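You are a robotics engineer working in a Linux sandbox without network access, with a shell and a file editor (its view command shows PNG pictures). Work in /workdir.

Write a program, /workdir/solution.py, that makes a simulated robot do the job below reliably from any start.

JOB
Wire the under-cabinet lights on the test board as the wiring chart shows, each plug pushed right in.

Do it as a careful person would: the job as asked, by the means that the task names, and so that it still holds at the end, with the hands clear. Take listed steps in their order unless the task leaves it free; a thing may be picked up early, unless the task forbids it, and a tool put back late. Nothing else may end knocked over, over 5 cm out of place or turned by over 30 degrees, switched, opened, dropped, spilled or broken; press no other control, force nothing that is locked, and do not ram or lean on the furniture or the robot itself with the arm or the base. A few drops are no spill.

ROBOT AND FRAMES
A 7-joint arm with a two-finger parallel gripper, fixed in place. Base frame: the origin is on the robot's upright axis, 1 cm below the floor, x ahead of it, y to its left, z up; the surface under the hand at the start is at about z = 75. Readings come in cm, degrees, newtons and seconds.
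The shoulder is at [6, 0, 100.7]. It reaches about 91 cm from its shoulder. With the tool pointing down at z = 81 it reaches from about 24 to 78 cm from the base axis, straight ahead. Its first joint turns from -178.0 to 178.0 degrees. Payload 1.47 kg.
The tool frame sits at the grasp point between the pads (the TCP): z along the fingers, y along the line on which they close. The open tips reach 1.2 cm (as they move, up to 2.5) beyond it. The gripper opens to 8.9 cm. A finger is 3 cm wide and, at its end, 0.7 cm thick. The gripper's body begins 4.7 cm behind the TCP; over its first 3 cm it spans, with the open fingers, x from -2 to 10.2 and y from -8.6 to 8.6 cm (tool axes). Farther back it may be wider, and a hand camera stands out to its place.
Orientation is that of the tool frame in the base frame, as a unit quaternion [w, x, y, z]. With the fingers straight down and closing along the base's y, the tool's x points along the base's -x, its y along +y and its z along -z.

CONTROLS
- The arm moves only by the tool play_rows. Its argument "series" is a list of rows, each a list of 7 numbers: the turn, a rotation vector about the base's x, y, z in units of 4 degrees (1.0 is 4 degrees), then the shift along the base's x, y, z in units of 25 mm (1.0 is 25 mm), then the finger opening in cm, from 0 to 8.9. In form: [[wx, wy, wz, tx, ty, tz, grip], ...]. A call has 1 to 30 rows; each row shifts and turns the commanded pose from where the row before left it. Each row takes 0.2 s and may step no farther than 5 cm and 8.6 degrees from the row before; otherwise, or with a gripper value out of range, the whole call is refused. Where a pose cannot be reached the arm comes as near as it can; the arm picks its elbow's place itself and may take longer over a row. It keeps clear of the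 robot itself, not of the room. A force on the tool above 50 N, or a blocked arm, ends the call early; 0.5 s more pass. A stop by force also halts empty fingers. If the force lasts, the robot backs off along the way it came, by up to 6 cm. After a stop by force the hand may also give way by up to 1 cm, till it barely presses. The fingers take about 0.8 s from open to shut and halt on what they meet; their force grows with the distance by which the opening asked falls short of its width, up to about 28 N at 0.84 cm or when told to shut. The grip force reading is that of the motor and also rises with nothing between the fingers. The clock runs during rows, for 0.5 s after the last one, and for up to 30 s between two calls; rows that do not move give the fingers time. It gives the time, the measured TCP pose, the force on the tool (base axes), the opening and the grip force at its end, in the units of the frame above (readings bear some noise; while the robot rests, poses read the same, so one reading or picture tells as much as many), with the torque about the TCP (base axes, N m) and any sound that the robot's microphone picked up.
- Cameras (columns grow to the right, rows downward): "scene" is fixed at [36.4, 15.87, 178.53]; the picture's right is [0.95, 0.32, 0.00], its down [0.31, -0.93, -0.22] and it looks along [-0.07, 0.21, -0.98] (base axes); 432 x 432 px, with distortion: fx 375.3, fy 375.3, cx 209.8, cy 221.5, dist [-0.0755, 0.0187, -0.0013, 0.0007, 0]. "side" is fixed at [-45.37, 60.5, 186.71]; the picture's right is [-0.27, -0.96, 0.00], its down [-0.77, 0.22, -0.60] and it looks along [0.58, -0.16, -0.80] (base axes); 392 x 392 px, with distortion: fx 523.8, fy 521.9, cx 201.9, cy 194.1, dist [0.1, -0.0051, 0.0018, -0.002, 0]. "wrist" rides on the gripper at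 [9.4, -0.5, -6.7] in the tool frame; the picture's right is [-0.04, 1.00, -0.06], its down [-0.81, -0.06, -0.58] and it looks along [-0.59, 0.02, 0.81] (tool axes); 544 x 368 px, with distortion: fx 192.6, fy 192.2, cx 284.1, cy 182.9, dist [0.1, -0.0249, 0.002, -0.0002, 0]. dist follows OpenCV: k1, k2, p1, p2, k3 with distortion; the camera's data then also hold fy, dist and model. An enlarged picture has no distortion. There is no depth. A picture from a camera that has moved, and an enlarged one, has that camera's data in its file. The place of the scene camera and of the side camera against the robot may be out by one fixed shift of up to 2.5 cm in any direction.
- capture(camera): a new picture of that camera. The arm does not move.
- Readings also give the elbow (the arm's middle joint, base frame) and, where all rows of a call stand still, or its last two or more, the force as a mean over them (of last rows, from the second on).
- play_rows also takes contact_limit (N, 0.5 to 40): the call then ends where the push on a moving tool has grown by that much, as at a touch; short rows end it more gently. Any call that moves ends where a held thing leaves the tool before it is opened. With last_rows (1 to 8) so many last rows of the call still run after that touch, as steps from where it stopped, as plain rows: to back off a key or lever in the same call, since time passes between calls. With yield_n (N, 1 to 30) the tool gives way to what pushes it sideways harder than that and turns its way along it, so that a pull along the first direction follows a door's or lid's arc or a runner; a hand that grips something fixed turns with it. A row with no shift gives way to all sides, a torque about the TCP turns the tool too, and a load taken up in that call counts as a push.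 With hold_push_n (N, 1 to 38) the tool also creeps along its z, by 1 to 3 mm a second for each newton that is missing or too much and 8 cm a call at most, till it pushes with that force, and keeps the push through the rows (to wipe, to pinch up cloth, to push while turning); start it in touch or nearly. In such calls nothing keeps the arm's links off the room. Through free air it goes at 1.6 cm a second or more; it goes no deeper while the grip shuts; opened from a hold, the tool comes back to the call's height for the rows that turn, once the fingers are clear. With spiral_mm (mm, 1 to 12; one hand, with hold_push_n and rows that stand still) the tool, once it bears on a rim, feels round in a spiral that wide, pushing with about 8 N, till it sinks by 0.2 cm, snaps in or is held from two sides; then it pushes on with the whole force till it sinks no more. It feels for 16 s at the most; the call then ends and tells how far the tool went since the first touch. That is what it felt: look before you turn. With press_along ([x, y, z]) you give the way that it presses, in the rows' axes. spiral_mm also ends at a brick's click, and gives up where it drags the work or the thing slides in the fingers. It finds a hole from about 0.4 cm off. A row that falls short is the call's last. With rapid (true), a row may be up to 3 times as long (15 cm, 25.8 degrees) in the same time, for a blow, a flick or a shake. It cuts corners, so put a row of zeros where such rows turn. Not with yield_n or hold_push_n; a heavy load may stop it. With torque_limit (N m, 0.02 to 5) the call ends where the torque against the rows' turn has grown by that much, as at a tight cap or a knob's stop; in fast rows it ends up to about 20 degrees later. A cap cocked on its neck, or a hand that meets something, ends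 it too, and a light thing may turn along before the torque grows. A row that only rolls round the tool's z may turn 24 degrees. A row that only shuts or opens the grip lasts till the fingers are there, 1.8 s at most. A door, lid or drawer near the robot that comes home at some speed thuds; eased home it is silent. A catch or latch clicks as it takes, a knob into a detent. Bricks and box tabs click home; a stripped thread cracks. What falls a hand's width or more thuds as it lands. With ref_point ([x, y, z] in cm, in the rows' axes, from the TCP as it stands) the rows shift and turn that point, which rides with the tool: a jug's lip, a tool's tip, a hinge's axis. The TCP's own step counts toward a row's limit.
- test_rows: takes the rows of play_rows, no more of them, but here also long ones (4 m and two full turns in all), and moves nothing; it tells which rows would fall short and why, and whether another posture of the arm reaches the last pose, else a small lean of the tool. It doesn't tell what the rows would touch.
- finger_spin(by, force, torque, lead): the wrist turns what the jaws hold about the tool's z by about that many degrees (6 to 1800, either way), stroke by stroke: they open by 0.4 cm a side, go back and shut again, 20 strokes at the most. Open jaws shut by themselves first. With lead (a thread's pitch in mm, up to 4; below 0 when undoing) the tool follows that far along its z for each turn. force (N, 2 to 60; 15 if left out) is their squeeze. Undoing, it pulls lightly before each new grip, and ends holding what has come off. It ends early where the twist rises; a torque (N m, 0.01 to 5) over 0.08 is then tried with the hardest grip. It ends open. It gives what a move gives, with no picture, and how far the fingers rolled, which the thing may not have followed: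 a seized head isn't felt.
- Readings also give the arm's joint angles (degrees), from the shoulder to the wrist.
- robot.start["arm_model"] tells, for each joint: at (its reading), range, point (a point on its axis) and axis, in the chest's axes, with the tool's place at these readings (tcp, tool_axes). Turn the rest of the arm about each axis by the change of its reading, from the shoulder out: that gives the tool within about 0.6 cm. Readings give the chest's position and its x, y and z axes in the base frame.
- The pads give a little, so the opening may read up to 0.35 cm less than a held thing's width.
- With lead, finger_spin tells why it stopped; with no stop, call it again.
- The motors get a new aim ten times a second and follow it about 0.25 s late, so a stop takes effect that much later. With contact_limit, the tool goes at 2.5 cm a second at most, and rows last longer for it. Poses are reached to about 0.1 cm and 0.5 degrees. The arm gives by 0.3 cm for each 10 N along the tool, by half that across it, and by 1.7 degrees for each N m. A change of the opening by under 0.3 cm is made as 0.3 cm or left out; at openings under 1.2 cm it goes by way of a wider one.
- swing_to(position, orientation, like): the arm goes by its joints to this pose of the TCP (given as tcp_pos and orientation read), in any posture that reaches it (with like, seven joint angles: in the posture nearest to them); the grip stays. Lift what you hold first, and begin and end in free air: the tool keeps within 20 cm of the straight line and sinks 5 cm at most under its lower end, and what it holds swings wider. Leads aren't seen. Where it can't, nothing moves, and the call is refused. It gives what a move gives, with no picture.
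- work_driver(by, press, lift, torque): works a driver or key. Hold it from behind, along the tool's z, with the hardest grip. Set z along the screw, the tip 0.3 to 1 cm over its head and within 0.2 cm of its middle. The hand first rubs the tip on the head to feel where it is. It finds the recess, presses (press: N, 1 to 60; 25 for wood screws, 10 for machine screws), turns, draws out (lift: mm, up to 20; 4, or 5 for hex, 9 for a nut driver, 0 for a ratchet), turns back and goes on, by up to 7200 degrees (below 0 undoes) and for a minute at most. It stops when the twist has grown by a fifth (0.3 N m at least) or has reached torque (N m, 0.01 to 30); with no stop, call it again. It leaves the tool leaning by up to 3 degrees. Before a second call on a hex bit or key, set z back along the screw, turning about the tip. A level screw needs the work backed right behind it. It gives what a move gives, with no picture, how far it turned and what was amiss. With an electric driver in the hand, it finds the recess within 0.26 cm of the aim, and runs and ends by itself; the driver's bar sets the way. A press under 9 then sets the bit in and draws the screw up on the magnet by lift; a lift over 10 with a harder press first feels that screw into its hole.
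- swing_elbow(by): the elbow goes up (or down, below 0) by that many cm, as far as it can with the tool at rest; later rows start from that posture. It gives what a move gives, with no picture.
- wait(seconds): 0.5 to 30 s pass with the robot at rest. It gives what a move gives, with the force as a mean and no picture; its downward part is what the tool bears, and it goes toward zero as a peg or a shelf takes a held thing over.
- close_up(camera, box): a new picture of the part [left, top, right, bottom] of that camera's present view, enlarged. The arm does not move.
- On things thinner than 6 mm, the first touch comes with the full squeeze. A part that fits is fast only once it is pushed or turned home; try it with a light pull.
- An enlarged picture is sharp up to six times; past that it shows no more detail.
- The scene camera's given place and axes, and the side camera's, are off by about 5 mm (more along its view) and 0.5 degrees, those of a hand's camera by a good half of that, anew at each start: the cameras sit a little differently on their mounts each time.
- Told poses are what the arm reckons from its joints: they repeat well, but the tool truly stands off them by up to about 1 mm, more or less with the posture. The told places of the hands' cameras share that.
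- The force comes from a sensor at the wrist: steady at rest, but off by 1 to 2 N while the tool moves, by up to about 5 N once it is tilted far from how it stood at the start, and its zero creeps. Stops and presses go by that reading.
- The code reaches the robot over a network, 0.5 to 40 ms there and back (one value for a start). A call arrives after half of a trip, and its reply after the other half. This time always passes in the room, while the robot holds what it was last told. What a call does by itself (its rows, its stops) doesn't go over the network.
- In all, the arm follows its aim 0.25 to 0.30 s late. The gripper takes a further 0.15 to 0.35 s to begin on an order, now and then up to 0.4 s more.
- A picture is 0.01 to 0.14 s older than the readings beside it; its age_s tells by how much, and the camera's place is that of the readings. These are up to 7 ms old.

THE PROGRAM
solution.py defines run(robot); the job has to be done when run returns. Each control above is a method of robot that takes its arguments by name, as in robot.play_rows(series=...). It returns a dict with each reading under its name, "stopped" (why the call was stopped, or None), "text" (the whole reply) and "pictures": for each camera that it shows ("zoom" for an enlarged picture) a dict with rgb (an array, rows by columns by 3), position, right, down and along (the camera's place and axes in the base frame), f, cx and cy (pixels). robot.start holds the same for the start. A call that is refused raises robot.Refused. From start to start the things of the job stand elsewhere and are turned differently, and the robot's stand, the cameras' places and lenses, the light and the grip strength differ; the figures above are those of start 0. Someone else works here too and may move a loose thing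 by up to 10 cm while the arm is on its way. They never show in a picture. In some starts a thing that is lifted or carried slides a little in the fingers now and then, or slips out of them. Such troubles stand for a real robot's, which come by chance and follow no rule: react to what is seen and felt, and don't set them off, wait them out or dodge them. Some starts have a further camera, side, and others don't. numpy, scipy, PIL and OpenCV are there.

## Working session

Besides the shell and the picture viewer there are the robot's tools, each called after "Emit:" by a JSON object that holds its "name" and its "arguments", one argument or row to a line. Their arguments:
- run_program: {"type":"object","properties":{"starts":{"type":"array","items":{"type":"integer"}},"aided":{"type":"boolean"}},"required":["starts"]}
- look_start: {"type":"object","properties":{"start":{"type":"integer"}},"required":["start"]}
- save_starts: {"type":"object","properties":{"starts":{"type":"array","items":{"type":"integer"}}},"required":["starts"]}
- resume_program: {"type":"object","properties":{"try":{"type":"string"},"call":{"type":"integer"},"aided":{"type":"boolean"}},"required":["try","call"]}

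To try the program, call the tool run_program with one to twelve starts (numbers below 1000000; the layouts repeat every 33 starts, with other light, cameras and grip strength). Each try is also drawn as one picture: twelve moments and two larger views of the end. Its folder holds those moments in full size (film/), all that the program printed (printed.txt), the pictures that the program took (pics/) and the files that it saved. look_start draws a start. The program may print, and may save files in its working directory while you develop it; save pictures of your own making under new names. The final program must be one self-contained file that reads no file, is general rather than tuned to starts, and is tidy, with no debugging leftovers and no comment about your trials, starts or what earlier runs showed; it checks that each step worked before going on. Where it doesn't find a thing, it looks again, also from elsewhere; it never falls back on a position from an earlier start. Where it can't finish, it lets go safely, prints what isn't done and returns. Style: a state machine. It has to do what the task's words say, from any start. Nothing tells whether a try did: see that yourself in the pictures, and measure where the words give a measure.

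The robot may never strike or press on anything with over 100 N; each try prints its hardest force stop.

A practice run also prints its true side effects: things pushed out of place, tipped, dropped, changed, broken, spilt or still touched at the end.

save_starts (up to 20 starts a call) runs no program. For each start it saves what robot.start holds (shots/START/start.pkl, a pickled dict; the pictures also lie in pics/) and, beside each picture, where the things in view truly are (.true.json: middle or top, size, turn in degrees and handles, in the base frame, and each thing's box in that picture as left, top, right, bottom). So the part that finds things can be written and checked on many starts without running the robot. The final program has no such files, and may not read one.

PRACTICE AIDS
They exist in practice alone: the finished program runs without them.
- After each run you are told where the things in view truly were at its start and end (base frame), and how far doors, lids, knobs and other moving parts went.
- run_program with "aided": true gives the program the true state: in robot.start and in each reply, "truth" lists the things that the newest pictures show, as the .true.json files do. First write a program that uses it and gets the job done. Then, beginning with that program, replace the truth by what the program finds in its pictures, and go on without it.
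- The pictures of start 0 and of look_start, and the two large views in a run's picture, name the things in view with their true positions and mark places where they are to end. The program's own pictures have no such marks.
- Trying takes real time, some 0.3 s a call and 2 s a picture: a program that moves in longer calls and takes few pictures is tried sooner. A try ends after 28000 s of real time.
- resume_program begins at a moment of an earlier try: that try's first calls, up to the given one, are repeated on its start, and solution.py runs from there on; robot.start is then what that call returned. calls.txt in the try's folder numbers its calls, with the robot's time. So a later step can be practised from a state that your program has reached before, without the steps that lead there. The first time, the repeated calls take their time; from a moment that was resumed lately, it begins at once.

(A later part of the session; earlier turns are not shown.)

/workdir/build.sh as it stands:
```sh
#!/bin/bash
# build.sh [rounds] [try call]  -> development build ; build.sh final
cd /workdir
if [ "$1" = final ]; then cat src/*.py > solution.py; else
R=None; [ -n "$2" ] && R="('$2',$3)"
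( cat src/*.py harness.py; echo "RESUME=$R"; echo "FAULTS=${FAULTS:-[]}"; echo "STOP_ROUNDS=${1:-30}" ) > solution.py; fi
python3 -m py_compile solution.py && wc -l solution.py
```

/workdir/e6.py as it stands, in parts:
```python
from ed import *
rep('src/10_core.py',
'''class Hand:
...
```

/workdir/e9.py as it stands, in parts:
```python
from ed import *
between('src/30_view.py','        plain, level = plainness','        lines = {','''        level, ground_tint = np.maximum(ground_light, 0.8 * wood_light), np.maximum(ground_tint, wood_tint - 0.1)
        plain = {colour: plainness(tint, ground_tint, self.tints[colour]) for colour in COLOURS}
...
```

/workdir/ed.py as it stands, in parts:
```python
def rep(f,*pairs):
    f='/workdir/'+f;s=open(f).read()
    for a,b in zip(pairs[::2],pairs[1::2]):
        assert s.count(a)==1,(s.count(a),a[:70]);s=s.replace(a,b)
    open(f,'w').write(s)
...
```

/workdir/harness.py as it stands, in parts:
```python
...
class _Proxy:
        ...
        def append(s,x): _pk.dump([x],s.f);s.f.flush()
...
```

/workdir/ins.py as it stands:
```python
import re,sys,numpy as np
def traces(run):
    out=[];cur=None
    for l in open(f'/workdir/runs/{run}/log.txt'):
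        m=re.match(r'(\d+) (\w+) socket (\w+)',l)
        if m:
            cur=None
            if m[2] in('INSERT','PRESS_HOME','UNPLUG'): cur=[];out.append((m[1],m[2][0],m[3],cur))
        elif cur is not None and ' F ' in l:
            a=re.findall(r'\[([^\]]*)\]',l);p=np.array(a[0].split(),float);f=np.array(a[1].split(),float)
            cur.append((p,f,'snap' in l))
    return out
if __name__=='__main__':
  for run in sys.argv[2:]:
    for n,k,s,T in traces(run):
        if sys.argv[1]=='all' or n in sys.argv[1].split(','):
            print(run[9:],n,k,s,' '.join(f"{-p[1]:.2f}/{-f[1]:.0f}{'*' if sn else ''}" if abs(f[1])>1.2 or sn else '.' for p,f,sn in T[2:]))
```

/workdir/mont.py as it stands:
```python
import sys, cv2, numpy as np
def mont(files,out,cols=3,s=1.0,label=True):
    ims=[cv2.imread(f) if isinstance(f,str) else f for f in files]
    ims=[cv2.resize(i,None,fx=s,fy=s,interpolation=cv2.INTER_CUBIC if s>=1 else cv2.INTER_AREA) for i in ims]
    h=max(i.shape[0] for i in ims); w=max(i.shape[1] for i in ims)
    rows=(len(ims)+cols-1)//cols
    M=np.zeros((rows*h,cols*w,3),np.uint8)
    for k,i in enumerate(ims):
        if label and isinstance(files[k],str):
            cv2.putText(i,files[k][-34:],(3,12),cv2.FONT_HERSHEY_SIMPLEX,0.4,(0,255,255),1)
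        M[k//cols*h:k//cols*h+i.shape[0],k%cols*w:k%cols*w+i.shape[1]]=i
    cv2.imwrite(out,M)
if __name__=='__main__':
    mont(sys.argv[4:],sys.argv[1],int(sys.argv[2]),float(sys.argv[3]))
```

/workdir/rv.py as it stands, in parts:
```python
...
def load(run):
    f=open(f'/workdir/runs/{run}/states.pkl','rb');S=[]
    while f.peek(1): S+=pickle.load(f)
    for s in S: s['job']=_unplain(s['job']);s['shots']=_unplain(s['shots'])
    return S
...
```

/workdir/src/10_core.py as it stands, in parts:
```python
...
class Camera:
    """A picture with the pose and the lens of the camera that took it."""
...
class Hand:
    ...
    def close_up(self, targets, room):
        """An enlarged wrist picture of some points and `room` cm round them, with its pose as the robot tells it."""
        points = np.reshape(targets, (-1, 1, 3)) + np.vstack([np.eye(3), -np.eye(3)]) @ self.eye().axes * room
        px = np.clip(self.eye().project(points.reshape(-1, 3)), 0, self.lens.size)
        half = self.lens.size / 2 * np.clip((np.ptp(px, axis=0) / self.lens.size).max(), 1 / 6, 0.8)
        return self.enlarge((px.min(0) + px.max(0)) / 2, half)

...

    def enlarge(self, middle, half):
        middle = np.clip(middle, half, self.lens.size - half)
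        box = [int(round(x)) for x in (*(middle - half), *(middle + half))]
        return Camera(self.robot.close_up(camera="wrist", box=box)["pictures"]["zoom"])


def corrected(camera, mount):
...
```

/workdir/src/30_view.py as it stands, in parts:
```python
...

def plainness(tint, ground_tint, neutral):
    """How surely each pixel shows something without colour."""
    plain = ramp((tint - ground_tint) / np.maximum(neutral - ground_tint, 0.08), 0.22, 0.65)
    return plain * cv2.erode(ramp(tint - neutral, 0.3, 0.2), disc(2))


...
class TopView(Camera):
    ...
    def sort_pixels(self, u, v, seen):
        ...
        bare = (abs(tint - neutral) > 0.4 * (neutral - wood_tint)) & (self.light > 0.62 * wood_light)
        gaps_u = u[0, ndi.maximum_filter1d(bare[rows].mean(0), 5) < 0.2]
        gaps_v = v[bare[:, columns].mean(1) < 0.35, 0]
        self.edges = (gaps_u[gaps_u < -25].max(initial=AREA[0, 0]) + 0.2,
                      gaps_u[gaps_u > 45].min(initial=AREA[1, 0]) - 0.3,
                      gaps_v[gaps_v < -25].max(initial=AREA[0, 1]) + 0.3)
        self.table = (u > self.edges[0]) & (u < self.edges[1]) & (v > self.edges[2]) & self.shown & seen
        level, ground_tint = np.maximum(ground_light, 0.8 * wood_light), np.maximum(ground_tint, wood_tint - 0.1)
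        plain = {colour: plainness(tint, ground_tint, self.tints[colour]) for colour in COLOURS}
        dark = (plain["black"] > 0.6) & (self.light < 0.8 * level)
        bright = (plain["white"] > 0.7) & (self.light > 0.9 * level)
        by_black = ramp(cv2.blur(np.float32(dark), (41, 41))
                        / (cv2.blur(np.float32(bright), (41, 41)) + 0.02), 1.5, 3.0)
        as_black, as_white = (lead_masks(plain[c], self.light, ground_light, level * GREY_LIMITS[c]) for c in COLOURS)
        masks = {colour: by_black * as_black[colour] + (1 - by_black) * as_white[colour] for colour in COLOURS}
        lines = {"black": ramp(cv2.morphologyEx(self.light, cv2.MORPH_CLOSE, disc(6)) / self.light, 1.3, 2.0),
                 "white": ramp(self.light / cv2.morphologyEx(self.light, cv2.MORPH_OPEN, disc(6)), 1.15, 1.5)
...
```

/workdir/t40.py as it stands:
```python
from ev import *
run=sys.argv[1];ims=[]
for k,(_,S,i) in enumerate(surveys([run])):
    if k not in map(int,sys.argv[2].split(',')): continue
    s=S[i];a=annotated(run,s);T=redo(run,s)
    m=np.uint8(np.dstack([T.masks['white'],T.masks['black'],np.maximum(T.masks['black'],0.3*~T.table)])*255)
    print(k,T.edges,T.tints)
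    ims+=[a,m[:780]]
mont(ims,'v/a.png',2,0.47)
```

```bash
cd /workdir && cp -r src src_ctx6 && (python3 t32.py 033_start205 1 > /tmp/b1.txt 2>&1 & python3 t32.py 03[12] 4 > /tmp/b2.txt 2>&1; wait); cat /tmp/b1.txt /tmp/b2.txt
```

```text
033_start205 138:b14.0/44 182:b14.0/44 209:b6.5/10 209:b14.1/29 227:b14.0/44 266:b6.5/11 266:b14.1/29 266:seat10=None 284:b14.0/43 327:b14.0/44 345:b14.0/44 552:b14.0/43 591:b14.0/42 591:seat11=None 609:b14.0/43 653:b14.0/42 671:b13.9/42 757:b14.6/19 775:b14.5/20 875:seat4=3.6 891:seat4=3.6 909:seat4=3.4
plugs, wrong, doubtful traces, seats [125  17   8   5] err [0.122 0.226 0.249] weakest [0.406 0.418 0.436 0.76 ] false [0.443 0.647 0.811]
plugs, wrong, doubtful traces, seats [299   0  18   0] err [0.119 0.421 0.469] weakest [0.631 0.655 0.735 0.924] false [0.337 0.467 0.512]
```

```bash
cd /workdir && python3 - <<'E'
from ed import *
rep('src/10_core.py','''    def enlarge(self, middle, half):
''','''    def enlarge(self, middle, half):
        """An enlarged wrist picture; the exposure flickers, so one that is burnt out is taken again."""
        def glare(camera):
            return np.mean(camera.rgb.min(2) > 220)

''','''        return Camera(self.robot.close_up(camera="wrist", box=box)["pictures"]["zoom"])
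''','''        takes = []
        while len(takes) < 4 and all(glare(take) > 0.3 for take in takes):
            takes.append(Camera(self.robot.close_up(camera="wrist", box=box)["pictures"]["zoom"]))
        return min(takes, key=glare)
''')
rep('src/30_view.py','''def plainness(''','''def unclipped(ground_tint, ground_light, tint, light, wood):
    """Overexposed wood looks paler than it is, so dim pixels on it are held against the wood in the shade."""
    shade_tint = np.median(np.append(tint[wood & (light > 155) & (light < 245)], 0))
    return np.where((ground_light > 250) & (light < 200), np.minimum(ground_tint, shade_tint), ground_tint)


def plainness(''','''        plain = {colour: plainness(''','''        ground_tint = unclipped(ground_tint, ground_light, tint, self.light, middle)
        plain = {colour: plainness(''')
E
(python3 t32.py 033_start205 1 > /tmp/a1.txt 2>&1 & python3 t32.py 03[12] 4 > /tmp/a2.txt 2>&1; wait); cat /tmp/a1.txt /tmp/a2.txt;  python3 t40.py 033_start205 3,6
```

```text
033_start205 266:seat10=None 591:seat11=None 875:seat4=3.6 891:seat4=3.6 909:seat4=3.4
plugs, wrong, doubtful traces, seats [125   0   7   5] err [0.12  0.223 0.325] weakest [0.405 0.422 0.569 0.867] false [0.428 0.532 0.782]
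plugs, wrong, doubtful traces, seats [299   0  18   0] err [0.115 0.421 0.469] weakest [0.665 0.687 0.735 0.924] false [0.337 0.467 0.512]
3 (np.float64(-33.849999999999994), np.float64(51.10000000000001), np.float64(-30.000000000000004)) {'black': np.float32(-0.0720306), 'white': np.float32(0.00031942988)}
6 (np.float64(-33.75), np.float64(51.10000000000001), np.float64(-31.150000000000002)) {'black': np.float32(-0.07429915), 'white': np.float32(-2.563003e-06)}
```

View /workdir/v/a.png

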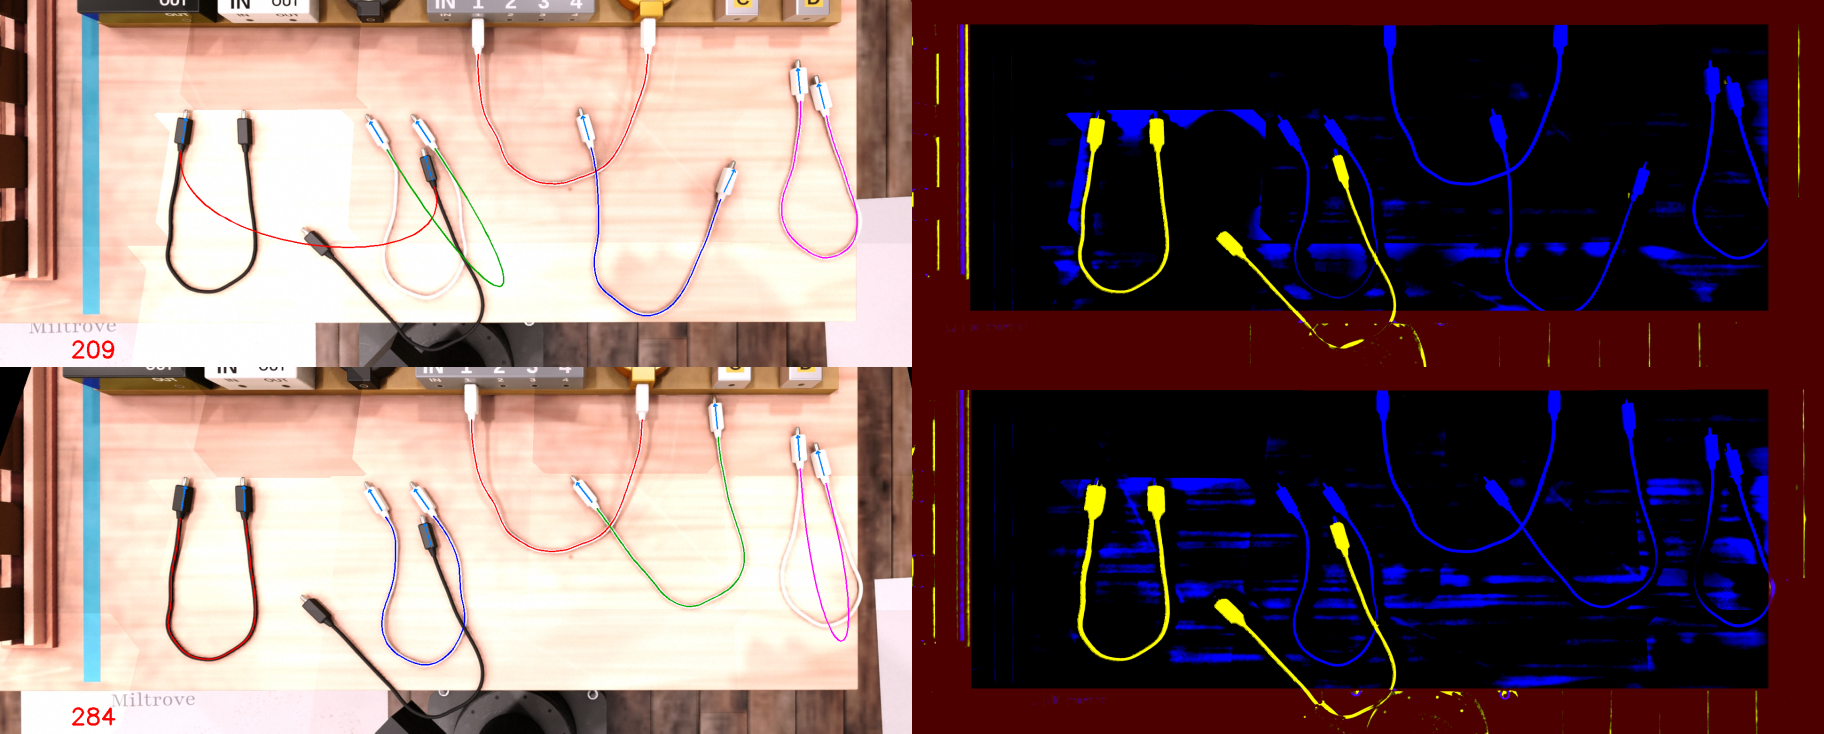

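```bash
cd /workdir && python3 - <<'E'
import pickle,numpy as np
R=pickle.load(open('light.pkl','rb'));o=[]
for n,r in R.items():
    red,green=(r[2],r[2]/np.exp(r[1])) if r[1]>0 else (r[2]*np.exp(r[1]),r[2])
    o.append((int(np.exp(r[0])*np.sqrt((red+10)*(green+10))-10),int(green),int(red),n))
print(len(o),sorted(o,key=lambda x:-x[0]-x[2]-x[1])[:12]);print(sorted(o)[::-1][:10])
E
./build.sh 40
```

```text
168 [(220, 253, 254, 227), (225, 243, 254, 38), (209, 253, 254, 250), (210, 242, 254, 292), (205, 244, 254, 243), (207, 238, 254, 10), (188, 253, 254, 266), (205, 235, 254, 208), (194, 252, 245, 228), (198, 237, 254, 304), (189, 246, 254, 305), (197, 236, 254, 19)]
[(225, 243, 254, 38), (220, 253, 254, 227), (210, 242, 254, 292), (209, 253, 254, 250), (207, 238, 254, 10), (206, 224, 254, 274), (205, 244, 254, 243), (205, 235, 254, 208), (201, 224, 246, 295), (199, 220, 222, 263)]
1925 solution.py
```

Emit:
{"name": "run_program", "arguments": {
  "starts": [227,250,292,243,205],
  "aided": true
}}

```text
start 227: the program ran to its end; ended at 1090 s after 1351 calls; force stops 0; side effects: none; picture: runs/035_start227/film.png
truly, at the start (base frame, cm): black lead middle [3.8, 52.8, 74.2]; black lead plug middle [1.3, 64.9, 74.5], turned -20.0 degrees; black lead plug middle [16.0, 58.6, 74.5], turned -40.0 degrees; black lead middle [13.3, 53.1, 74.4]; black lead plug middle [20.9, 62.1, 74.5], turned -74.0 degrees; black lead plug middle [25.9, 50.6, 74.5], turned -81.0 degrees; white lead middle [21.1, 48.2, 74.2]; white lead plug middle [28.1, 53.9, 74.5], turned -99.0 degrees; white lead plug middle [33.4, 50.4, 74.5], turned -60.0 degrees; white lead middle [36.1, 40.1, 74.2]; white lead plug middle [34.9, 49.2, 74.5], turned -51.0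 degrees; white lead plug middle [50.0, 45.4, 74.5], turned -72.0 degrees; white lead middle [48.8, 33.0, 74.3]; white lead plug middle [42.8, 45.9, 74.6], turned 5.0 degrees; white lead plug middle [58.5, 39.9, 74.5], turned 5.0 degrees; white lead middle [50.6, 23.9, 74.2]
truly, at the end (base frame, cm): black lead middle [17.3, 63.1, 75.5]; black lead plug middle [20.6, 73.7, 77.0], turned -41.0 degrees; black lead plug middle [25.5, 69.4, 77.0], turned -41.0 degrees; black lead middle [26.8, 55.2, 75.6]; black lead plug middle [28.7, 66.6, 77.0], turned -43.0 degrees; black lead plug middle [40.5, 56.2, 77.0], turned -41.0 degrees; white lead middle [33.1, 48.6, 75.4]; white lead plug middle [34.6, 61.4, 77.0], turned -41.0 degrees; white lead plug middle [45.1, 52.1, 77.0], turned -41.0 degrees; white lead middle [52.6, 34.0, 75.8]; white lead plug middle [49.7, 48.0, 77.0], turned -41.0 degrees; white lead plug middle [67.8, 32.6, 77.0], turned -44.0 degrees; white lead middle [48.5, 36.3, 75.3]; white lead plug middle [47.4, 50.1, 77.0], turned -41.0 degrees; white lead plug middle [62.5, 37.1, 77.0], turned -41.0 degrees; white lead middle [45.3, 43.1, 75.9]
All six leads are plugged in as the chart shows.

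start 250: the program ran to its end; ended at 772 s after 1103 calls; force stops 0; side effects: none; picture: runs/035_start250/film.png
truly, at the start (base frame, cm): black lead middle [14.8, 61.2, 73.9]; black lead plug middle [13.5, 73.6, 74.2], turned -6.0 degrees; black lead plug middle [21.9, 69.0, 74.2], turned -18.0 degrees; black lead middle [14.2, 49.8, 73.9]; black lead plug middle [26.9, 52.4, 74.2], turned -74.0 degrees; black lead plug middle [22.2, 46.2, 74.2], turned -82.0 degrees; white lead middle [31.9, 39.9, 73.9]; white lead plug middle [34.7, 45.7, 74.3], turned -65.0 degrees; white lead plug middle [36.3, 51.7, 74.2], turned -6.0 degrees; white lead middle [34.3, 32.4, 74.2]; white lead plug middle [39.5, 42.8, 74.3], turned -59.0 degrees; white lead plug middle [47.4, 31.6, 74.3], turned -73.0 degrees; white lead middle [43.5, 27.5, 74.1]; white lead plug middle [45.7, 39.6, 74.2], turned -17.0 degrees; white lead plug middle [51.8, 33.9, 74.3], turned -26.0 degrees; white lead middle [51.1, 23.4, 73.9]
truly, at the end (base frame, cm): black lead middle [19.0, 60.6, 75.2]; black lead plug middle [24.0, 70.3, 76.7], turned -45.0 degrees; black lead plug middle [28.4, 65.8, 76.7], turned -45.0 degrees; black lead middle [29.4, 50.3, 75.2]; black lead plug middle [31.5, 62.7, 76.7], turned -45.0 degrees; black lead plug middle [42.4, 51.7, 76.7], turned -45.0 degrees; white lead middle [43.5, 36.1, 75.1]; white lead plug middle [44.6, 49.5, 76.7], turned -45.0 degrees; white lead plug middle [56.7, 37.3, 76.7], turned -46.0 degrees; white lead middle [34.8, 45.0, 75.1]; white lead plug middle [37.0, 57.2, 76.7], turned -45.0 degrees; white lead plug middle [46.9, 47.2, 76.7], turned -45.0 degrees; white lead middle [49.1, 31.1, 75.1];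 white lead plug middle [49.1, 45.0, 76.7], turned -45.0 degrees; white lead plug middle [63.1, 31.0, 76.7], turned -46.0 degrees; white lead middle [53.7, 27.3, 75.1]
All six leads are plugged in as the chart shows.

start 292: the program ran to its end; ended at 760 s after 778 calls; force stops 0; side effects: none; picture: runs/035_start292/film.png
truly, at the start (base frame, cm): black lead middle [8.8, 62.4, 75.3]; black lead plug middle [8.8, 73.3, 75.6], turned 3.0 degrees; black lead plug middle [18.9, 68.9, 75.6], turned -45.0 degrees; black lead middle [12.3, 59.8, 75.4]; black lead plug middle [20.3, 65.2, 75.6], turned -76.0 degrees; black lead plug middle [24.9, 60.1, 75.6], turned -68.0 degrees; white lead middle [25.3, 45.3, 75.2]; white lead plug middle [30.5, 55.3, 75.6], turned -49.0 degrees; white lead plug middle [31.7, 53.2, 75.6], turned -18.0 degrees; white lead middle [34.7, 35.1, 75.2]; white lead plug middle [35.0, 46.7, 75.6], turned -20.0 degrees; white lead plug middle [45.7, 41.0, 75.6], turned -49.0 degrees; white lead middle [36.5, 25.4, 75.4]; white lead plug middle [37.4, 37.6, 75.6], turned -30.0 degrees; white lead plug middle [47.8, 30.4, 75.6], turned -33.0 degrees; white lead middle [63.0, 13.4, 74.3]
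truly, at the end (base frame, cm): black lead middle [16.4, 64.2, 77.2]; black lead plug middle [20.3, 74.5, 78.1], turned -43.0 degrees; black lead plug middle [25.1, 70.2, 78.0], turned -43.0 degrees; black lead middle [25.6, 56.4, 76.8]; black lead plug middle [28.2, 67.2, 78.1], turned -43.0 degrees; black lead plug middle [39.6, 56.5, 78.1], turned -44.0 degrees; white lead middle [32.0, 49.2, 76.5]; white lead plug middle [33.9, 61.9, 78.0], turned -43.0 degrees; white lead plug middle [44.1, 52.3, 78.0], turned -43.0 degrees; white lead middle [41.4, 41.3, 76.4]; white lead plug middle [41.8, 54.3, 78.0], turned -42.0 degrees; white lead plug middle [54.4, 42.8, 78.0], turned -43.0 degrees; white lead middle [47.0, 36.3, 76.4]; white lead plug middle [46.4, 50.2, 78.0], turned -42.0 degrees; white lead plug middle [61.0, 36.7, 78.0], turned -44.0 degrees; white lead middle [50.8, 33.6, 76.7]
All six leads are plugged in as the chart shows.

start 243: the program ran to its end; ended at 758 s after 774 calls; force stops 0; side effects: none; picture: runs/035_start243/film.png
truly, at the start (base frame, cm): black lead middle [19.0, 58.8, 74.4]; black lead plug middle [17.5, 66.4, 74.7], turned -22.0 degrees; black lead plug middle [19.4, 71.0, 74.7], turned 11.0 degrees; black lead middle [15.7, 43.9, 74.4]; black lead plug middle [25.3, 49.8, 74.7], turned -68.0 degrees; black lead plug middle [26.7, 42.9, 74.8], turned -81.0 degrees; white lead middle [26.6, 42.0, 74.4]; white lead plug middle [34.2, 50.5, 74.7], turned -60.0 degrees; white lead plug middle [37.8, 44.3, 74.7], turned -60.0 degrees; white lead middle [44.6, 31.3, 74.6]; white lead plug middle [42.9, 39.5, 74.7], turned -11.0 degrees; white lead plug middle [48.2, 43.6, 74.7], turned -8.0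 degrees; white lead middle [50.0, 27.7, 74.4]; white lead plug middle [56.0, 34.6, 74.7], turned -49.0 degrees; white lead plug middle [58.1, 33.0, 74.7], turned -40.0 degrees; white lead middle [45.4, 12.0, 74.4]
truly, at the end (base frame, cm): black lead middle [27.3, 61.2, 76.2]; black lead plug middle [26.8, 72.1, 77.2], turned -46.0 degrees; black lead plug middle [31.3, 67.3, 77.2], turned -47.0 degrees; black lead middle [32.0, 51.5, 76.0]; black lead plug middle [34.1, 64.2, 77.2], turned -47.0 degrees; black lead plug middle [44.9, 52.6, 77.2], turned -47.0 degrees; white lead middle [36.2, 46.5, 75.7]; white lead plug middle [39.5, 58.5, 77.2], turned -47.0 degrees; white lead plug middle [49.0, 48.2, 77.2], turned -48.0 degrees; white lead middle [57.6, 30.8, 76.9]; white lead plug middle [69.8, 26.5, 77.2], turned 132.0 degrees; white lead plug middle [53.2, 43.7, 77.2], turned 135.0 degrees; white lead middle [51.7, 36.3, 76.4]; white lead plug middle [47.0, 50.4, 77.2], turned -46.0 degrees; white lead plug middle [58.6, 37.9, 77.2], turned -46.0 degrees; white lead middle [51.2, 31.5, 75.6]
All six leads are plugged in as the chart shows.

start 205: the program ran to its end; ended at 849 s after 1033 calls; force stops 0; side effects: none; picture: runs/035_start205/film.png
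truly, at the start (base frame, cm): black lead middle [12.3, 44.1, 74.5]; black lead plug middle [18.0, 53.4, 74.8], turned -55.0 degrees; black lead plug middle [22.4, 48.7, 74.8], turned -44.0 degrees; black lead middle [23.7, 23.3, 74.5]; black lead plug middle [19.2, 35.0, 74.8], turned 0.0 degrees; black lead plug middle [33.1, 32.1, 74.8], turned -29.0 degrees; white lead middle [28.1, 27.9, 74.6]; white lead plug middle [32.0, 38.6, 74.8], turned -15.0 degrees; white lead plug middle [35.5, 35.1, 74.8], turned -12.0 degrees; white lead middle [36.5, 18.3, 74.5]; white lead plug middle [42.7, 27.0, 74.8], turned -39.0 degrees; white lead plug middle [46.7, 22.7, 74.8], turned -54.0 degrees; white lead middle [41.1, 4.4, 74.5]; white lead plug middle [44.5, 14.0, 74.8], turned -53.0 degrees; white lead plug middle [53.9, 8.4, 74.8], turned -60.0 degrees; white lead middle [60.4, 0.7, 74.5]
truly, at the end (base frame, cm): black lead middle [21.0, 49.2, 75.9]; black lead plug middle [26.1, 58.9, 77.4], turned -46.0 degrees; black lead plug middle [30.5, 54.3, 77.3], turned -46.0 degrees; black lead middle [31.5, 38.5, 76.0]; black lead plug middle [33.5, 51.2, 77.3], turned -46.0 degrees; black lead plug middle [44.3, 40.1, 77.4], turned -46.0 degrees; white lead middle [35.4, 34.3, 75.8]; white lead plug middle [39.0, 45.6, 77.3], turned -45.0 degrees; white lead plug middle [48.7, 35.5, 77.3], turned -46.0 degrees; white lead middle [45.3, 24.9, 75.7]; white lead plug middle [46.5, 37.8, 77.3], turned -45.0 degrees; white lead plug middle [58.5, 25.5, 77.3], turned -47.0 degrees; white lead middle [50.8, 19.3, 75.7]; white lead plug middle [50.9, 33.2, 77.4], turned -46.0 degrees; white lead plug middle [64.7, 19.0, 77.3], turned -47.0 degrees; white lead middle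 [54.6, 15.9, 76.1]
All six leads are plugged in as the chart shows.
```

```bash
cd /workdir; python3 seq.py 035; cat fin.py; python3 - <<'E'
import glob,cv2
from mont import mont
ims=[]
for d in sorted(glob.glob('runs/035*')):
    im=cv2.imread(sorted(glob.glob(d+'/top*.jpg'))[-1])[:520,300:1820].copy();cv2.putText(im,d[5:],(10,500),0,1.5,(0,0,255),3);ims.append(im)
mont(ims,'v/a.png',2,0.55)
E
```

```text
start205  [0]9' [1]5 [2]F [3]10 [4]7 [5]F [6]3 [7]6' [8]2 [9]4 [10]11 [11]F [12]8 [13]1 [14]0 [15]  4.7 352 MB [+++++] depth 0.0 0.1
start227  [0]9 [1]11 [2]<w0,3>5 [3]<w0,1>ip [4]<w1,1>2 [5]<w1,1>0 [6]<w1,1>F [7]<w1,1>10 [8]<w1,2>F [9]<w0,2>3 [10]<w0,1>F [11]<w0,1>F [12]<w0,2>1 [13]<w0,2>F [14]<w0,1> [15]<w0,1>F [16]<w1,6>F [17]F [18]7 [19]6 [20]8 [21]F [22]4 [23]  4.6 353 MB [+++++] depth -0.1 -0.0
start243  [0]0 [1]1 [2]5 [3]9 [4]8 [5]10 [6]11 [7]7 [8]6 [9]3 [10]2 [11]F [12]4 [13]  4.2 345 MB [+++++] depth 0.0 0.1
start250  [0]6 [1]7 [2]ip [3]11 [4]F [5]10 [6]8' [7]9 [8]3 [9]5 [10]2 [11]4 [12]1 [13]0 [14]  5.4 351 MB [+++++] depth 0.0 0.0
start292  [0]<b0,5><w0,4>7 [1]<b0,6><w0,4>10 [2]<b0,5><w0,4>5 [3]<b0,6><w0,4>9 [4]<b0,6><w0,4>F [5]<b0,6><w0,4>6 [6]<b0,5><w0,4>3 [7]<b0,5><w0,4>2 [8]<w0,4>4 [9]<w0,4>0 [10]<w0,4>1 [11]<w0,4> [12]<w0,4>8 [13]11 [14]  4.0 344 MB [+++++] depth -0.1 0.1
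from ev import *
ims=[]
for run in runs(sys.argv[1]):
    L=list(surveys([run]));_,S,i=L[-1];im=bgr(topview(run,S[i]))[:480,300:1800].copy();cv2.putText(im,run,(10,460),0,1.3,(0,0,255),3);ims.append(im)
mont(ims,'v/a.png',4,0.3)
```

View /workdir/v/a.png

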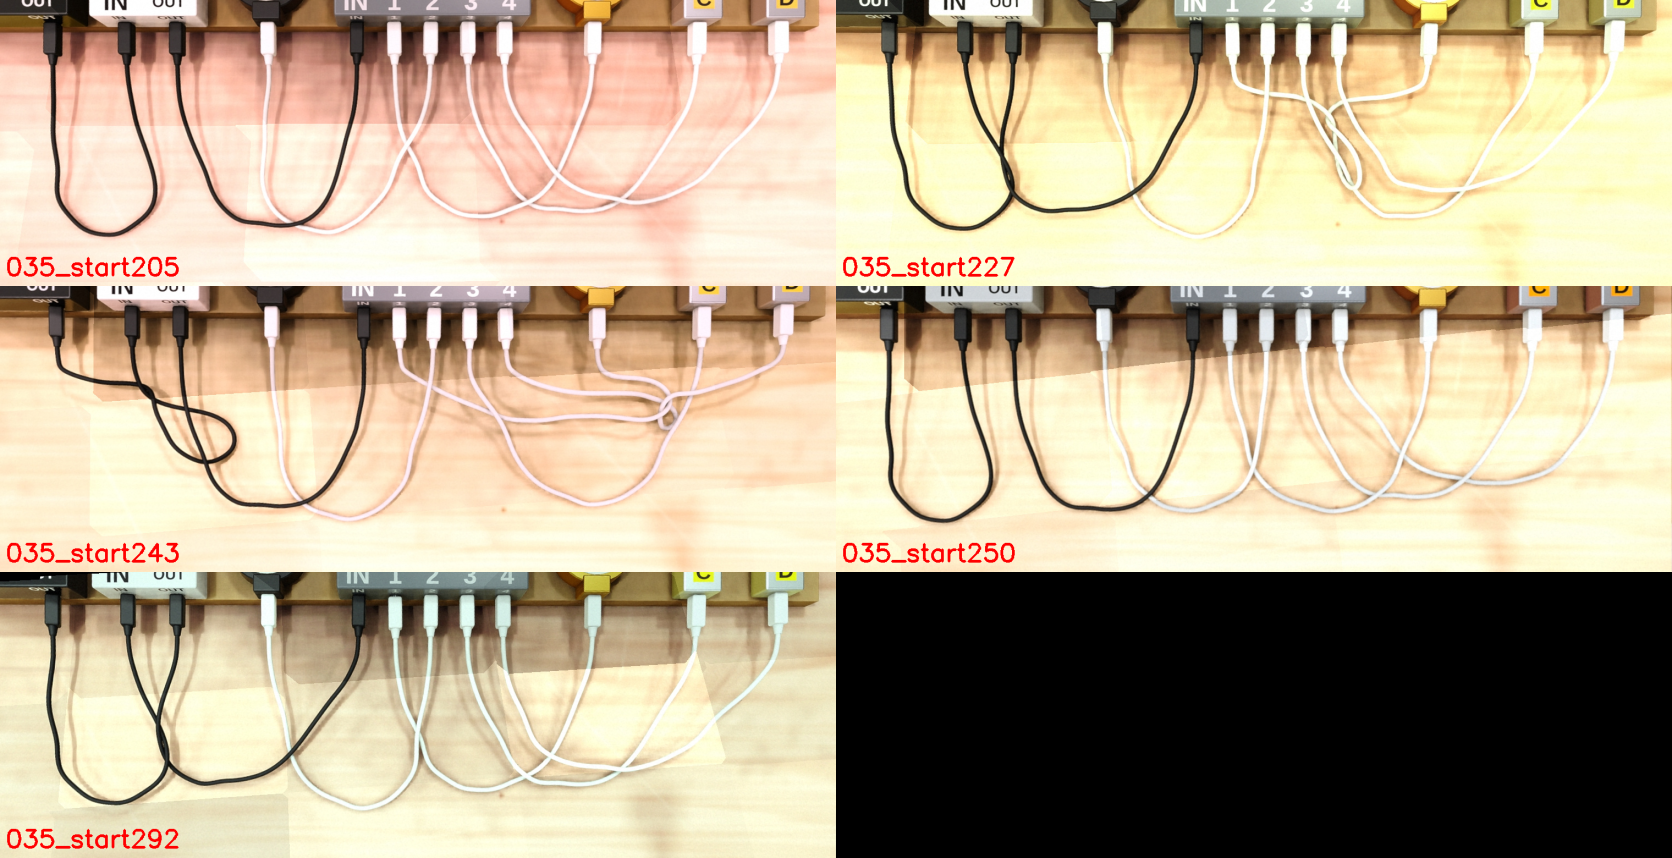

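```bash
cd /workdir && ./build.sh final && grep -nE 'open\(|pickle|imwrite|imread|truth|/workdir|start [0-9]|TODO|debug' solution.py; grep -n 'print(' solution.py; grep -n '#' solution.py | cut -c1-150; awk 'length>120' solution.py | wc -l; md5sum solution.py; cp solution.py final_v1.py; df -h /workdir | tail -1
```

```text
1819 solution.py
1259:            print(f"The step {state.value} failed: {error!r}")
1813:            print(f"Not done: {self.problem}; {len(set(self.seated) - self.amiss)} of 12 plugs are in.")
1815:            print("All six leads are plugged in as the chart shows.")
292:# ---------------------------------------------------------------------------------------------- the board
294:# The parts as seen from above: place along the board, then shapes painted in order as
295:# (round, distance behind the sockets' face, half width, half depth, brightness in blue).
472:# ---------------------------------------------------------------------------------------------- the chart
476:LIGHTS = {3: 3.9, 9: 3.9, 10: 1.8, 11: 1.8}  # socket: how far behind it the light's label lies
539:# ---------------------------------------------------------------------------------------------- the table from above
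543:# Against the wood: how light a black plug gets with a sheen on it, and how dark a white one gets in the shade.
642:# ---------------------------------------------------------------------------------------------- plugs
814:# ---------------------------------------------------------------------------------------------- following the cables
1019:# ---------------------------------------------------------------------------------------------- choosing the next move
1187:# ---------------------------------------------------------------------------------------------- the job
1189:# Where the sockets are looked at from: the side, the hand's lean, and the sockets in each picture.
1196:# Where the leads are looked at from: along the board, toward it, and above the table.
1198:# Where a plug's tip feels for its socket, in turn: above the measured place, and beside it.
1200:# How the hand is turned, in turn, to let a caught cable slide off: about the upright, and sideways.
1271:    # -- helpers
1363:    # -- states: getting to know the place
1439:    # -- states: deciding
1560:    # -- states: handling a lead
0
26a98b598b9c7d1e2c7c4e8601f3b111  solution.py
/dev/vda        252G   11G   71G  14% /
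```

Emit:
{"name": "run_program", "arguments": {
  "starts": [4001,4002,4003,4004,4005,4006,4007]
}}

```text
start 4001: the program ran to its end; ended at 784 s after 722 calls; force stops 0; side effects: none; picture: runs/036_start4001/film.png
truly, at the start (base frame, cm): black lead middle [9.6, 39.6, 73.3]; black lead plug middle [11.6, 48.8, 73.6], turned -49.0 degrees; black lead plug middle [22.2, 44.7, 73.7], turned -59.0 degrees; black lead middle [21.2, 46.1, 73.3]; black lead plug middle [23.2, 57.2, 73.6], turned -29.0 degrees; black lead plug middle [29.5, 53.7, 73.6], turned -29.0 degrees; white lead middle [32.0, 24.7, 73.3]; white lead plug middle [39.3, 33.7, 73.6], turned -58.0 degrees; white lead plug middle [42.9, 27.4, 73.6], turned -54.0 degrees; white lead middle [34.1, 26.6, 73.4]; white lead plug middle [31.9, 37.9, 73.6], turned 9.0 degrees; white lead plug middle [47.1, 31.0, 73.6], turned -71.0 degrees; white lead middle [38.1, 16.1, 73.4]; white lead plug middle [42.4, 22.5, 73.6], turned -103.0 degrees; white lead plug middle [51.1, 19.3, 73.6], turned -61.0 degrees; white lead middle [49.9, 3.9, 73.3]
truly, at the end (base frame, cm): black lead middle [32.5, 41.3, 76.1]; black lead plug middle [44.8, 40.9, 76.1], turned -50.0 degrees; black lead plug middle [34.6, 52.7, 76.2], turned -138.0 degrees; black lead middle [22.3, 50.8, 74.6]; black lead plug middle [27.7, 60.8, 76.1], turned -48.0 degrees; black lead plug middle [31.9, 55.9, 76.1], turned -47.0 degrees; white lead middle [44.7, 25.2, 74.6]; white lead plug middle [46.9, 38.5, 76.1], turned -49.0 degrees; white lead plug middle [58.0, 25.6, 76.1], turned -50.0 degrees; white lead middle [36.5, 35.1, 74.6]; white lead plug middle [39.8, 46.8, 76.1], turned -49.0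 degrees; white lead plug middle [48.9, 36.2, 76.1], turned -50.0 degrees; white lead middle [50.4, 19.6, 74.4]; white lead plug middle [50.9, 33.8, 76.1], turned -49.0 degrees; white lead plug middle [64.0, 18.8, 76.0], turned -49.0 degrees; white lead middle [53.4, 16.8, 74.7]
All six leads are plugged in as the chart shows.

start 4002: the program ran to its end; ended at 806 s after 698 calls; force stops 0; side effects: none; picture: runs/036_start4002/film.png
truly, at the start (base frame, cm): black lead middle [26.8, 28.2, 74.4]; black lead plug middle [38.7, 33.8, 74.8], turned -83.0 degrees; black lead plug middle [35.0, 22.1, 74.9], turned -65.0 degrees; black lead middle [35.8, 23.1, 74.5]; black lead plug middle [46.9, 24.8, 74.8], turned -100.0 degrees; black lead plug middle [45.7, 17.7, 74.8], turned -100.0 degrees; white lead middle [34.4, 1.8, 74.6]; white lead plug middle [45.9, 5.6, 74.8], turned -112.0 degrees; white lead plug middle [44.3, -3.0, 74.8], turned -86.0 degrees; white lead middle [41.0, -4.0, 74.5]; white lead plug middle [52.7, 1.3, 74.8], turned -87.0 degrees; white lead plug middle [49.6, -5.8, 74.8], turned -68.0 degrees; white lead middle [44.2, -17.0, 74.5]; white lead plug middle [54.2, -11.8, 74.8], turned -81.0 degrees; white lead plug middle [55.4, -18.9, 74.8], turned -81.0 degrees; white lead middle [39.8, -18.5, 74.5]
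truly, at the end (base frame, cm): black lead middle [45.4, 30.0, 75.8]; black lead plug middle [55.5, 33.3, 77.3], turned -86.0 degrees; black lead plug middle [56.0, 26.8, 77.3], turned -86.0 degrees; black lead middle [46.6, 14.4, 75.7]; black lead plug middle [56.3, 22.5, 77.3], turned -86.0 degrees; black lead plug middle [57.3, 6.9, 77.3], turned -87.0 degrees; white lead middle [48.1, -6.6, 75.7]; white lead plug middle [57.5, 3.8, 77.3], turned -86.0 degrees; white lead plug middle [58.7, -13.2, 77.3], turned -86.0 degrees; white lead middle [47.3, 6.4, 75.7]; white lead plug middle [56.8, 14.7, 77.3], turned -86.0 degrees; white lead plug middle [57.7, 0.7, 77.3], turned -86.0 degrees; white lead middle [49.0, -13.0, 75.7]; white lead plug middle [57.9, -2.4, 77.3], turned -85.0 degrees; white lead plug middle [59.5, -22.2, 77.3], turned -86.0 degrees; white lead middle [49.8, -18.4, 75.9]
All six leads are plugged in as the chart shows.

start 4003: the program ran to its end; ended at 707 s after 644 calls; force stops 0; side effects: none; picture: runs/036_start4003/film.png
truly, at the start (base frame, cm): black lead middle [26.3, 54.4, 74.7]; black lead plug middle [27.4, 65.0, 75.0], turned -9.0 degrees; black lead plug middle [30.8, 63.9, 75.0], turned -14.0 degrees; black lead middle [33.3, 45.8, 74.8]; black lead plug middle [41.3, 53.6, 75.0], turned -69.0 degrees; black lead plug middle [44.1, 48.3, 75.1], turned -63.0 degrees; white lead middle [36.1, 38.8, 75.1]; white lead plug middle [45.3, 44.1, 75.2], turned -94.0 degrees; white lead plug middle [47.0, 38.7, 75.0], turned -79.0 degrees; white lead middle [44.5, 21.2, 74.8]; white lead plug middle [45.7, 33.9, 75.0], turned -11.0 degrees; white lead plug middle [53.5, 26.6, 75.1], turned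 -33.0 degrees; white lead middle [51.0, 25.9, 74.7]; white lead plug middle [58.5, 29.6, 75.0], turned -93.0 degrees; white lead plug middle [63.0, 27.0, 75.0], turned -56.0 degrees; white lead middle [58.0, 9.5, 74.7]
truly, at the end (base frame, cm): black lead middle [32.0, 55.3, 76.0]; black lead plug middle [38.3, 64.0, 77.5], turned -52.0 degrees; black lead plug middle [42.3, 58.9, 77.5], turned -52.0 degrees; black lead middle [42.0, 42.9, 76.0]; black lead plug middle [45.0, 55.6, 77.5], turned -51.0 degrees; black lead plug middle [54.6, 43.3, 77.6], turned -52.0 degrees; white lead middle [46.7, 37.1, 76.1]; white lead plug middle [49.9, 49.4, 77.5], turned -52.0 degrees; white lead plug middle [58.5, 38.4, 77.5], turned -52.0 degrees; white lead middle [59.2, 22.4, 76.0]; white lead plug middle [60.5, 36.0, 77.5], turned -51.0 degrees; white lead plug middle [72.9, 20.5, 77.5], turned -52.0 degrees; white lead middle [53.6, 28.8, 75.8]; white lead plug middle [56.6, 40.9, 77.5], turned -51.0 degrees; white lead plug middle [67.3, 27.5, 77.5], turned -52.0 degrees; white lead middle [62.8, 18.1, 76.1]
All six leads are plugged in as the chart shows.

start 4004: the program ran to its end; ended at 734 s after 720 calls; force stops 0; side effects: none; picture: runs/036_start4004/film.png
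truly, at the start (base frame, cm): black lead middle [12.5, 56.3, 75.1]; black lead plug middle [20.0, 63.4, 75.4], turned -70.0 degrees; black lead plug middle [22.3, 59.2, 75.4], turned -94.0 degrees; black lead middle [19.0, 48.0, 75.1]; black lead plug middle [31.0, 55.3, 75.4], turned -92.0 degrees; black lead plug middle [27.0, 43.3, 75.4], turned -74.0 degrees; white lead middle [30.2, 37.6, 75.1]; white lead plug middle [38.5, 43.8, 75.4], turned -71.0 degrees; white lead plug middle [41.8, 40.0, 75.4], turned -66.0 degrees; white lead middle [42.3, 30.1, 75.1]; white lead plug middle [50.8, 32.1, 75.4], turned -103.0 degrees; white lead plug middle [54.2, 28.4, 75.4], turned -86.0 degrees; white lead middle [56.5, 8.6, 75.1]; white lead plug middle [55.8, 18.3, 75.4], turned -18.0 degrees; white lead plug middle [61.9, 19.5, 75.4], turned -15.0 degrees; white lead middle [61.5, -0.5, 75.1]
truly, at the end (base frame, cm): black lead middle [25.7, 48.2, 76.4]; black lead plug middle [28.9, 59.1, 77.9], turned -48.0 degrees; black lead plug middle [33.4, 54.1, 77.9], turned -48.0 degrees; black lead middle [34.7, 37.6, 76.4]; black lead plug middle [36.1, 51.1, 77.8], turned -48.0 degrees; black lead plug middle [46.7, 39.1, 77.9], turned -48.0 degrees; white lead middle [38.4, 32.7, 76.3]; white lead plug middle [41.4, 45.1, 77.9], turned -48.0 degrees; white lead plug middle [50.7, 34.6, 77.8], turned -48.0 degrees; white lead middle [47.1, 24.0, 76.2]; white lead plug middle [48.7, 36.8, 77.8], turned -48.0 degrees; white lead plug middle [60.1, 24.2, 77.8], turned -48.0 degrees; white lead middle [52.2, 18.6, 76.3]; white lead plug middle [52.6, 32.3, 77.8], turned -47.0 degrees; white lead plug middle [66.3, 17.7, 77.8], turned -49.0 degrees; white lead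 middle [56.1, 15.2, 76.5]
All six leads are plugged in as the chart shows.

start 4005: the program ran to its end; ended at 769 s after 716 calls; force stops 0; side effects: none; picture: runs/036_start4005/film.png
truly, at the start (base frame, cm): black lead middle [19.0, 58.8, 74.4]; black lead plug middle [17.5, 66.4, 74.7], turned -22.0 degrees; black lead plug middle [19.4, 71.0, 74.7], turned 11.0 degrees; black lead middle [15.7, 43.9, 74.4]; black lead plug middle [25.3, 49.7, 74.7], turned -68.0 degrees; black lead plug middle [26.7, 42.9, 74.8], turned -81.0 degrees; white lead middle [26.7, 41.9, 74.4]; white lead plug middle [34.2, 50.5, 74.7], turned -60.0 degrees; white lead plug middle [37.9, 44.3, 74.7], turned -60.0 degrees; white lead middle [44.6, 31.3, 74.6]; white lead plug middle [42.9, 39.5, 74.7], turned -11.0 degrees; white lead plug middle [48.2, 43.6, 74.7], turned -8.0 degrees; white lead middle [50.0, 27.7, 74.4]; white lead plug middle [56.0, 34.6, 74.7], turned -49.0 degrees; white lead plug middle [58.1, 33.0, 74.7], turned -40.0 degrees; white lead middle [45.4, 12.0, 74.4]
truly, at the end (base frame, cm): black lead middle [27.1, 61.1, 76.2]; black lead plug middle [26.8, 72.1, 77.2], turned -46.0 degrees; black lead plug middle [31.3, 67.3, 77.2], turned -47.0 degrees; black lead middle [32.0, 51.5, 76.0]; black lead plug middle [34.2, 64.2, 77.2], turned -47.0 degrees; black lead plug middle [44.9, 52.6, 77.2], turned -47.0 degrees; white lead middle [36.3, 46.4, 75.6]; white lead plug middle [39.6, 58.4, 77.2], turned -47.0 degrees; white lead plug middle [49.0, 48.1, 77.2], turned -47.0 degrees; white lead middle [51.0, 32.4, 75.6]; white lead plug middle [51.1, 45.9, 77.2], turned -47.0 degrees; white lead plug middle [64.9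, 31.5, 77.2], turned -48.0 degrees; white lead middle [55.7, 29.1, 75.5]; white lead plug middle [53.2, 43.7, 77.2], turned -47.0 degrees; white lead plug middle [69.8, 26.5, 77.2], turned -47.0 degrees; white lead middle [45.8, 36.7, 75.6]
All six leads are plugged in as the chart shows.

start 4006: the program ran to its end; ended at 732 s after 608 calls; force stops 0; side effects: none; picture: runs/036_start4006/film.png
truly, at the start (base frame, cm): black lead middle [-12.6, 54.1, 73.1]; black lead plug middle [-0.8, 60.5, 73.6], turned -98.0 degrees; black lead plug middle [-4.2, 49.9, 73.6], turned -79.0 degrees; black lead middle [8.1, 44.6, 73.4]; black lead plug middle [9.9, 55.5, 73.6], turned -28.0 degrees; black lead plug middle [16.3, 52.4, 73.6], turned -28.0 degrees; white lead middle [14.1, 37.2, 73.4]; white lead plug middle [19.0, 46.0, 73.6], turned -55.0 degrees; white lead plug middle [24.1, 43.7, 73.6], turned -37.0 degrees; white lead middle [27.7, 36.7, 73.4]; white lead plug middle [37.5, 43.7, 73.6], turned -80.0 degrees; white lead plug middle [37.6, 35.2, 73.6], turned -73.0 degrees; white lead middle [28.8, 23.8, 73.3]; white lead plug middle [30.2, 37.9, 73.6], turned -6.0 degrees; white lead plug middle [39.7, 25.4, 73.6], turned -55.0 degrees; white lead middle [37.3, 16.7, 73.3]
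truly, at the end (base frame, cm): black lead middle [10.9, 57.0, 74.5]; black lead plug middle [13.6, 67.9, 76.1], turned -41.0 degrees; black lead plug middle [18.6, 63.6, 76.0], turned -41.0 degrees; black lead middle [21.1, 47.8, 74.5]; black lead plug middle [21.7, 60.8, 76.1], turned -41.0 degrees; black lead plug middle [33.5, 50.3, 76.0], turned -42.0 degrees; white lead middle [25.8, 43.1, 74.5]; white lead plug middle [27.6, 55.6, 76.0], turned -41.0 degrees; white lead plug middle [38.1, 46.3, 76.0], turned -41.0 degrees; white lead middle [36.2, 35.0, 74.5]; white lead plug middle [35.8, 48.3, 76.0], turned -41.0 degrees; white lead plug middle [48.6, 37.1, 76.0], turned -42.0 degrees; white lead middle [41.4, 30.6, 74.4]; white lead plug middle [40.3, 44.3, 76.0], turned -41.0 degrees; white lead plug middle [55.5, 31.3, 76.0], turned -41.0 degrees; white lead middle [45.6, 27.6, 74.7]
All six leads are plugged in as the chart shows.

start 4007: the program ran to its end; ended at 695 s after 637 calls; force stops 0; side effects: none; picture: runs/036_start4007/film.png
truly, at the start (base frame, cm): black lead middle [8.0, 49.5, 73.5]; black lead plug middle [14.3, 60.9, 73.8], turned -39.0 degrees; black lead plug middle [15.7, 52.6, 73.8], turned -17.0 degrees; black lead middle [15.8, 37.2, 73.6]; black lead plug middle [22.5, 49.5, 73.8], turned -40.0 degrees; black lead plug middle [26.2, 36.7, 73.8], turned -48.0 degrees; white lead middle [22.8, 34.9, 73.5]; white lead plug middle [32.0, 41.6, 73.8], turned -72.0 degrees; white lead plug middle [34.3, 34.8, 73.8], turned -72.0 degrees; white lead middle [27.3, 19.9, 73.5]; white lead plug middle [35.5, 27.6, 73.8], turned -47.0 degrees; white lead plug middle [38.7, 18.1, 73.8], turned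 -84.0 degrees; white lead middle [44.0, 11.1, 73.5]; white lead plug middle [45.0, 21.3, 73.8], turned -5.0 degrees; white lead plug middle [52.3, 19.1, 73.8], turned -52.0 degrees; white lead middle [40.7, 0.6, 73.4]
truly, at the end (base frame, cm): black lead middle [18.8, 50.4, 74.7]; black lead plug middle [24.2, 59.7, 76.3], turned -46.0 degrees; black lead plug middle [28.7, 55.0, 76.2], turned -46.0 degrees; black lead middle [29.4, 39.5, 74.7]; black lead plug middle [31.6, 51.9, 76.2], turned -46.0 degrees; black lead plug middle [42.5, 40.5, 76.2], turned -46.0 degrees; white lead middle [34.5, 33.7, 74.6]; white lead plug middle [37.1, 46.2, 76.2], turned -46.0 degrees; white lead plug middle [46.7, 36.1, 76.2], turned -46.0 degrees; white lead middle [43.5, 25.3, 74.7]; white lead plug middle [44.6, 38.3, 76.2], turned -46.0 degrees; white lead plug middle [56.5, 26.0, 76.2], turned -46.0 degrees; white lead middle [48.8, 20.2, 74.5]; white lead plug middle [48.9, 33.9, 76.3], turned -46.0 degrees; white lead plug middle [62.8, 19.6, 76.2], turned -46.0 degrees; white lead middle [52.7, 16.7, 74.8]
All six leads are plugged in as the chart shows.
```

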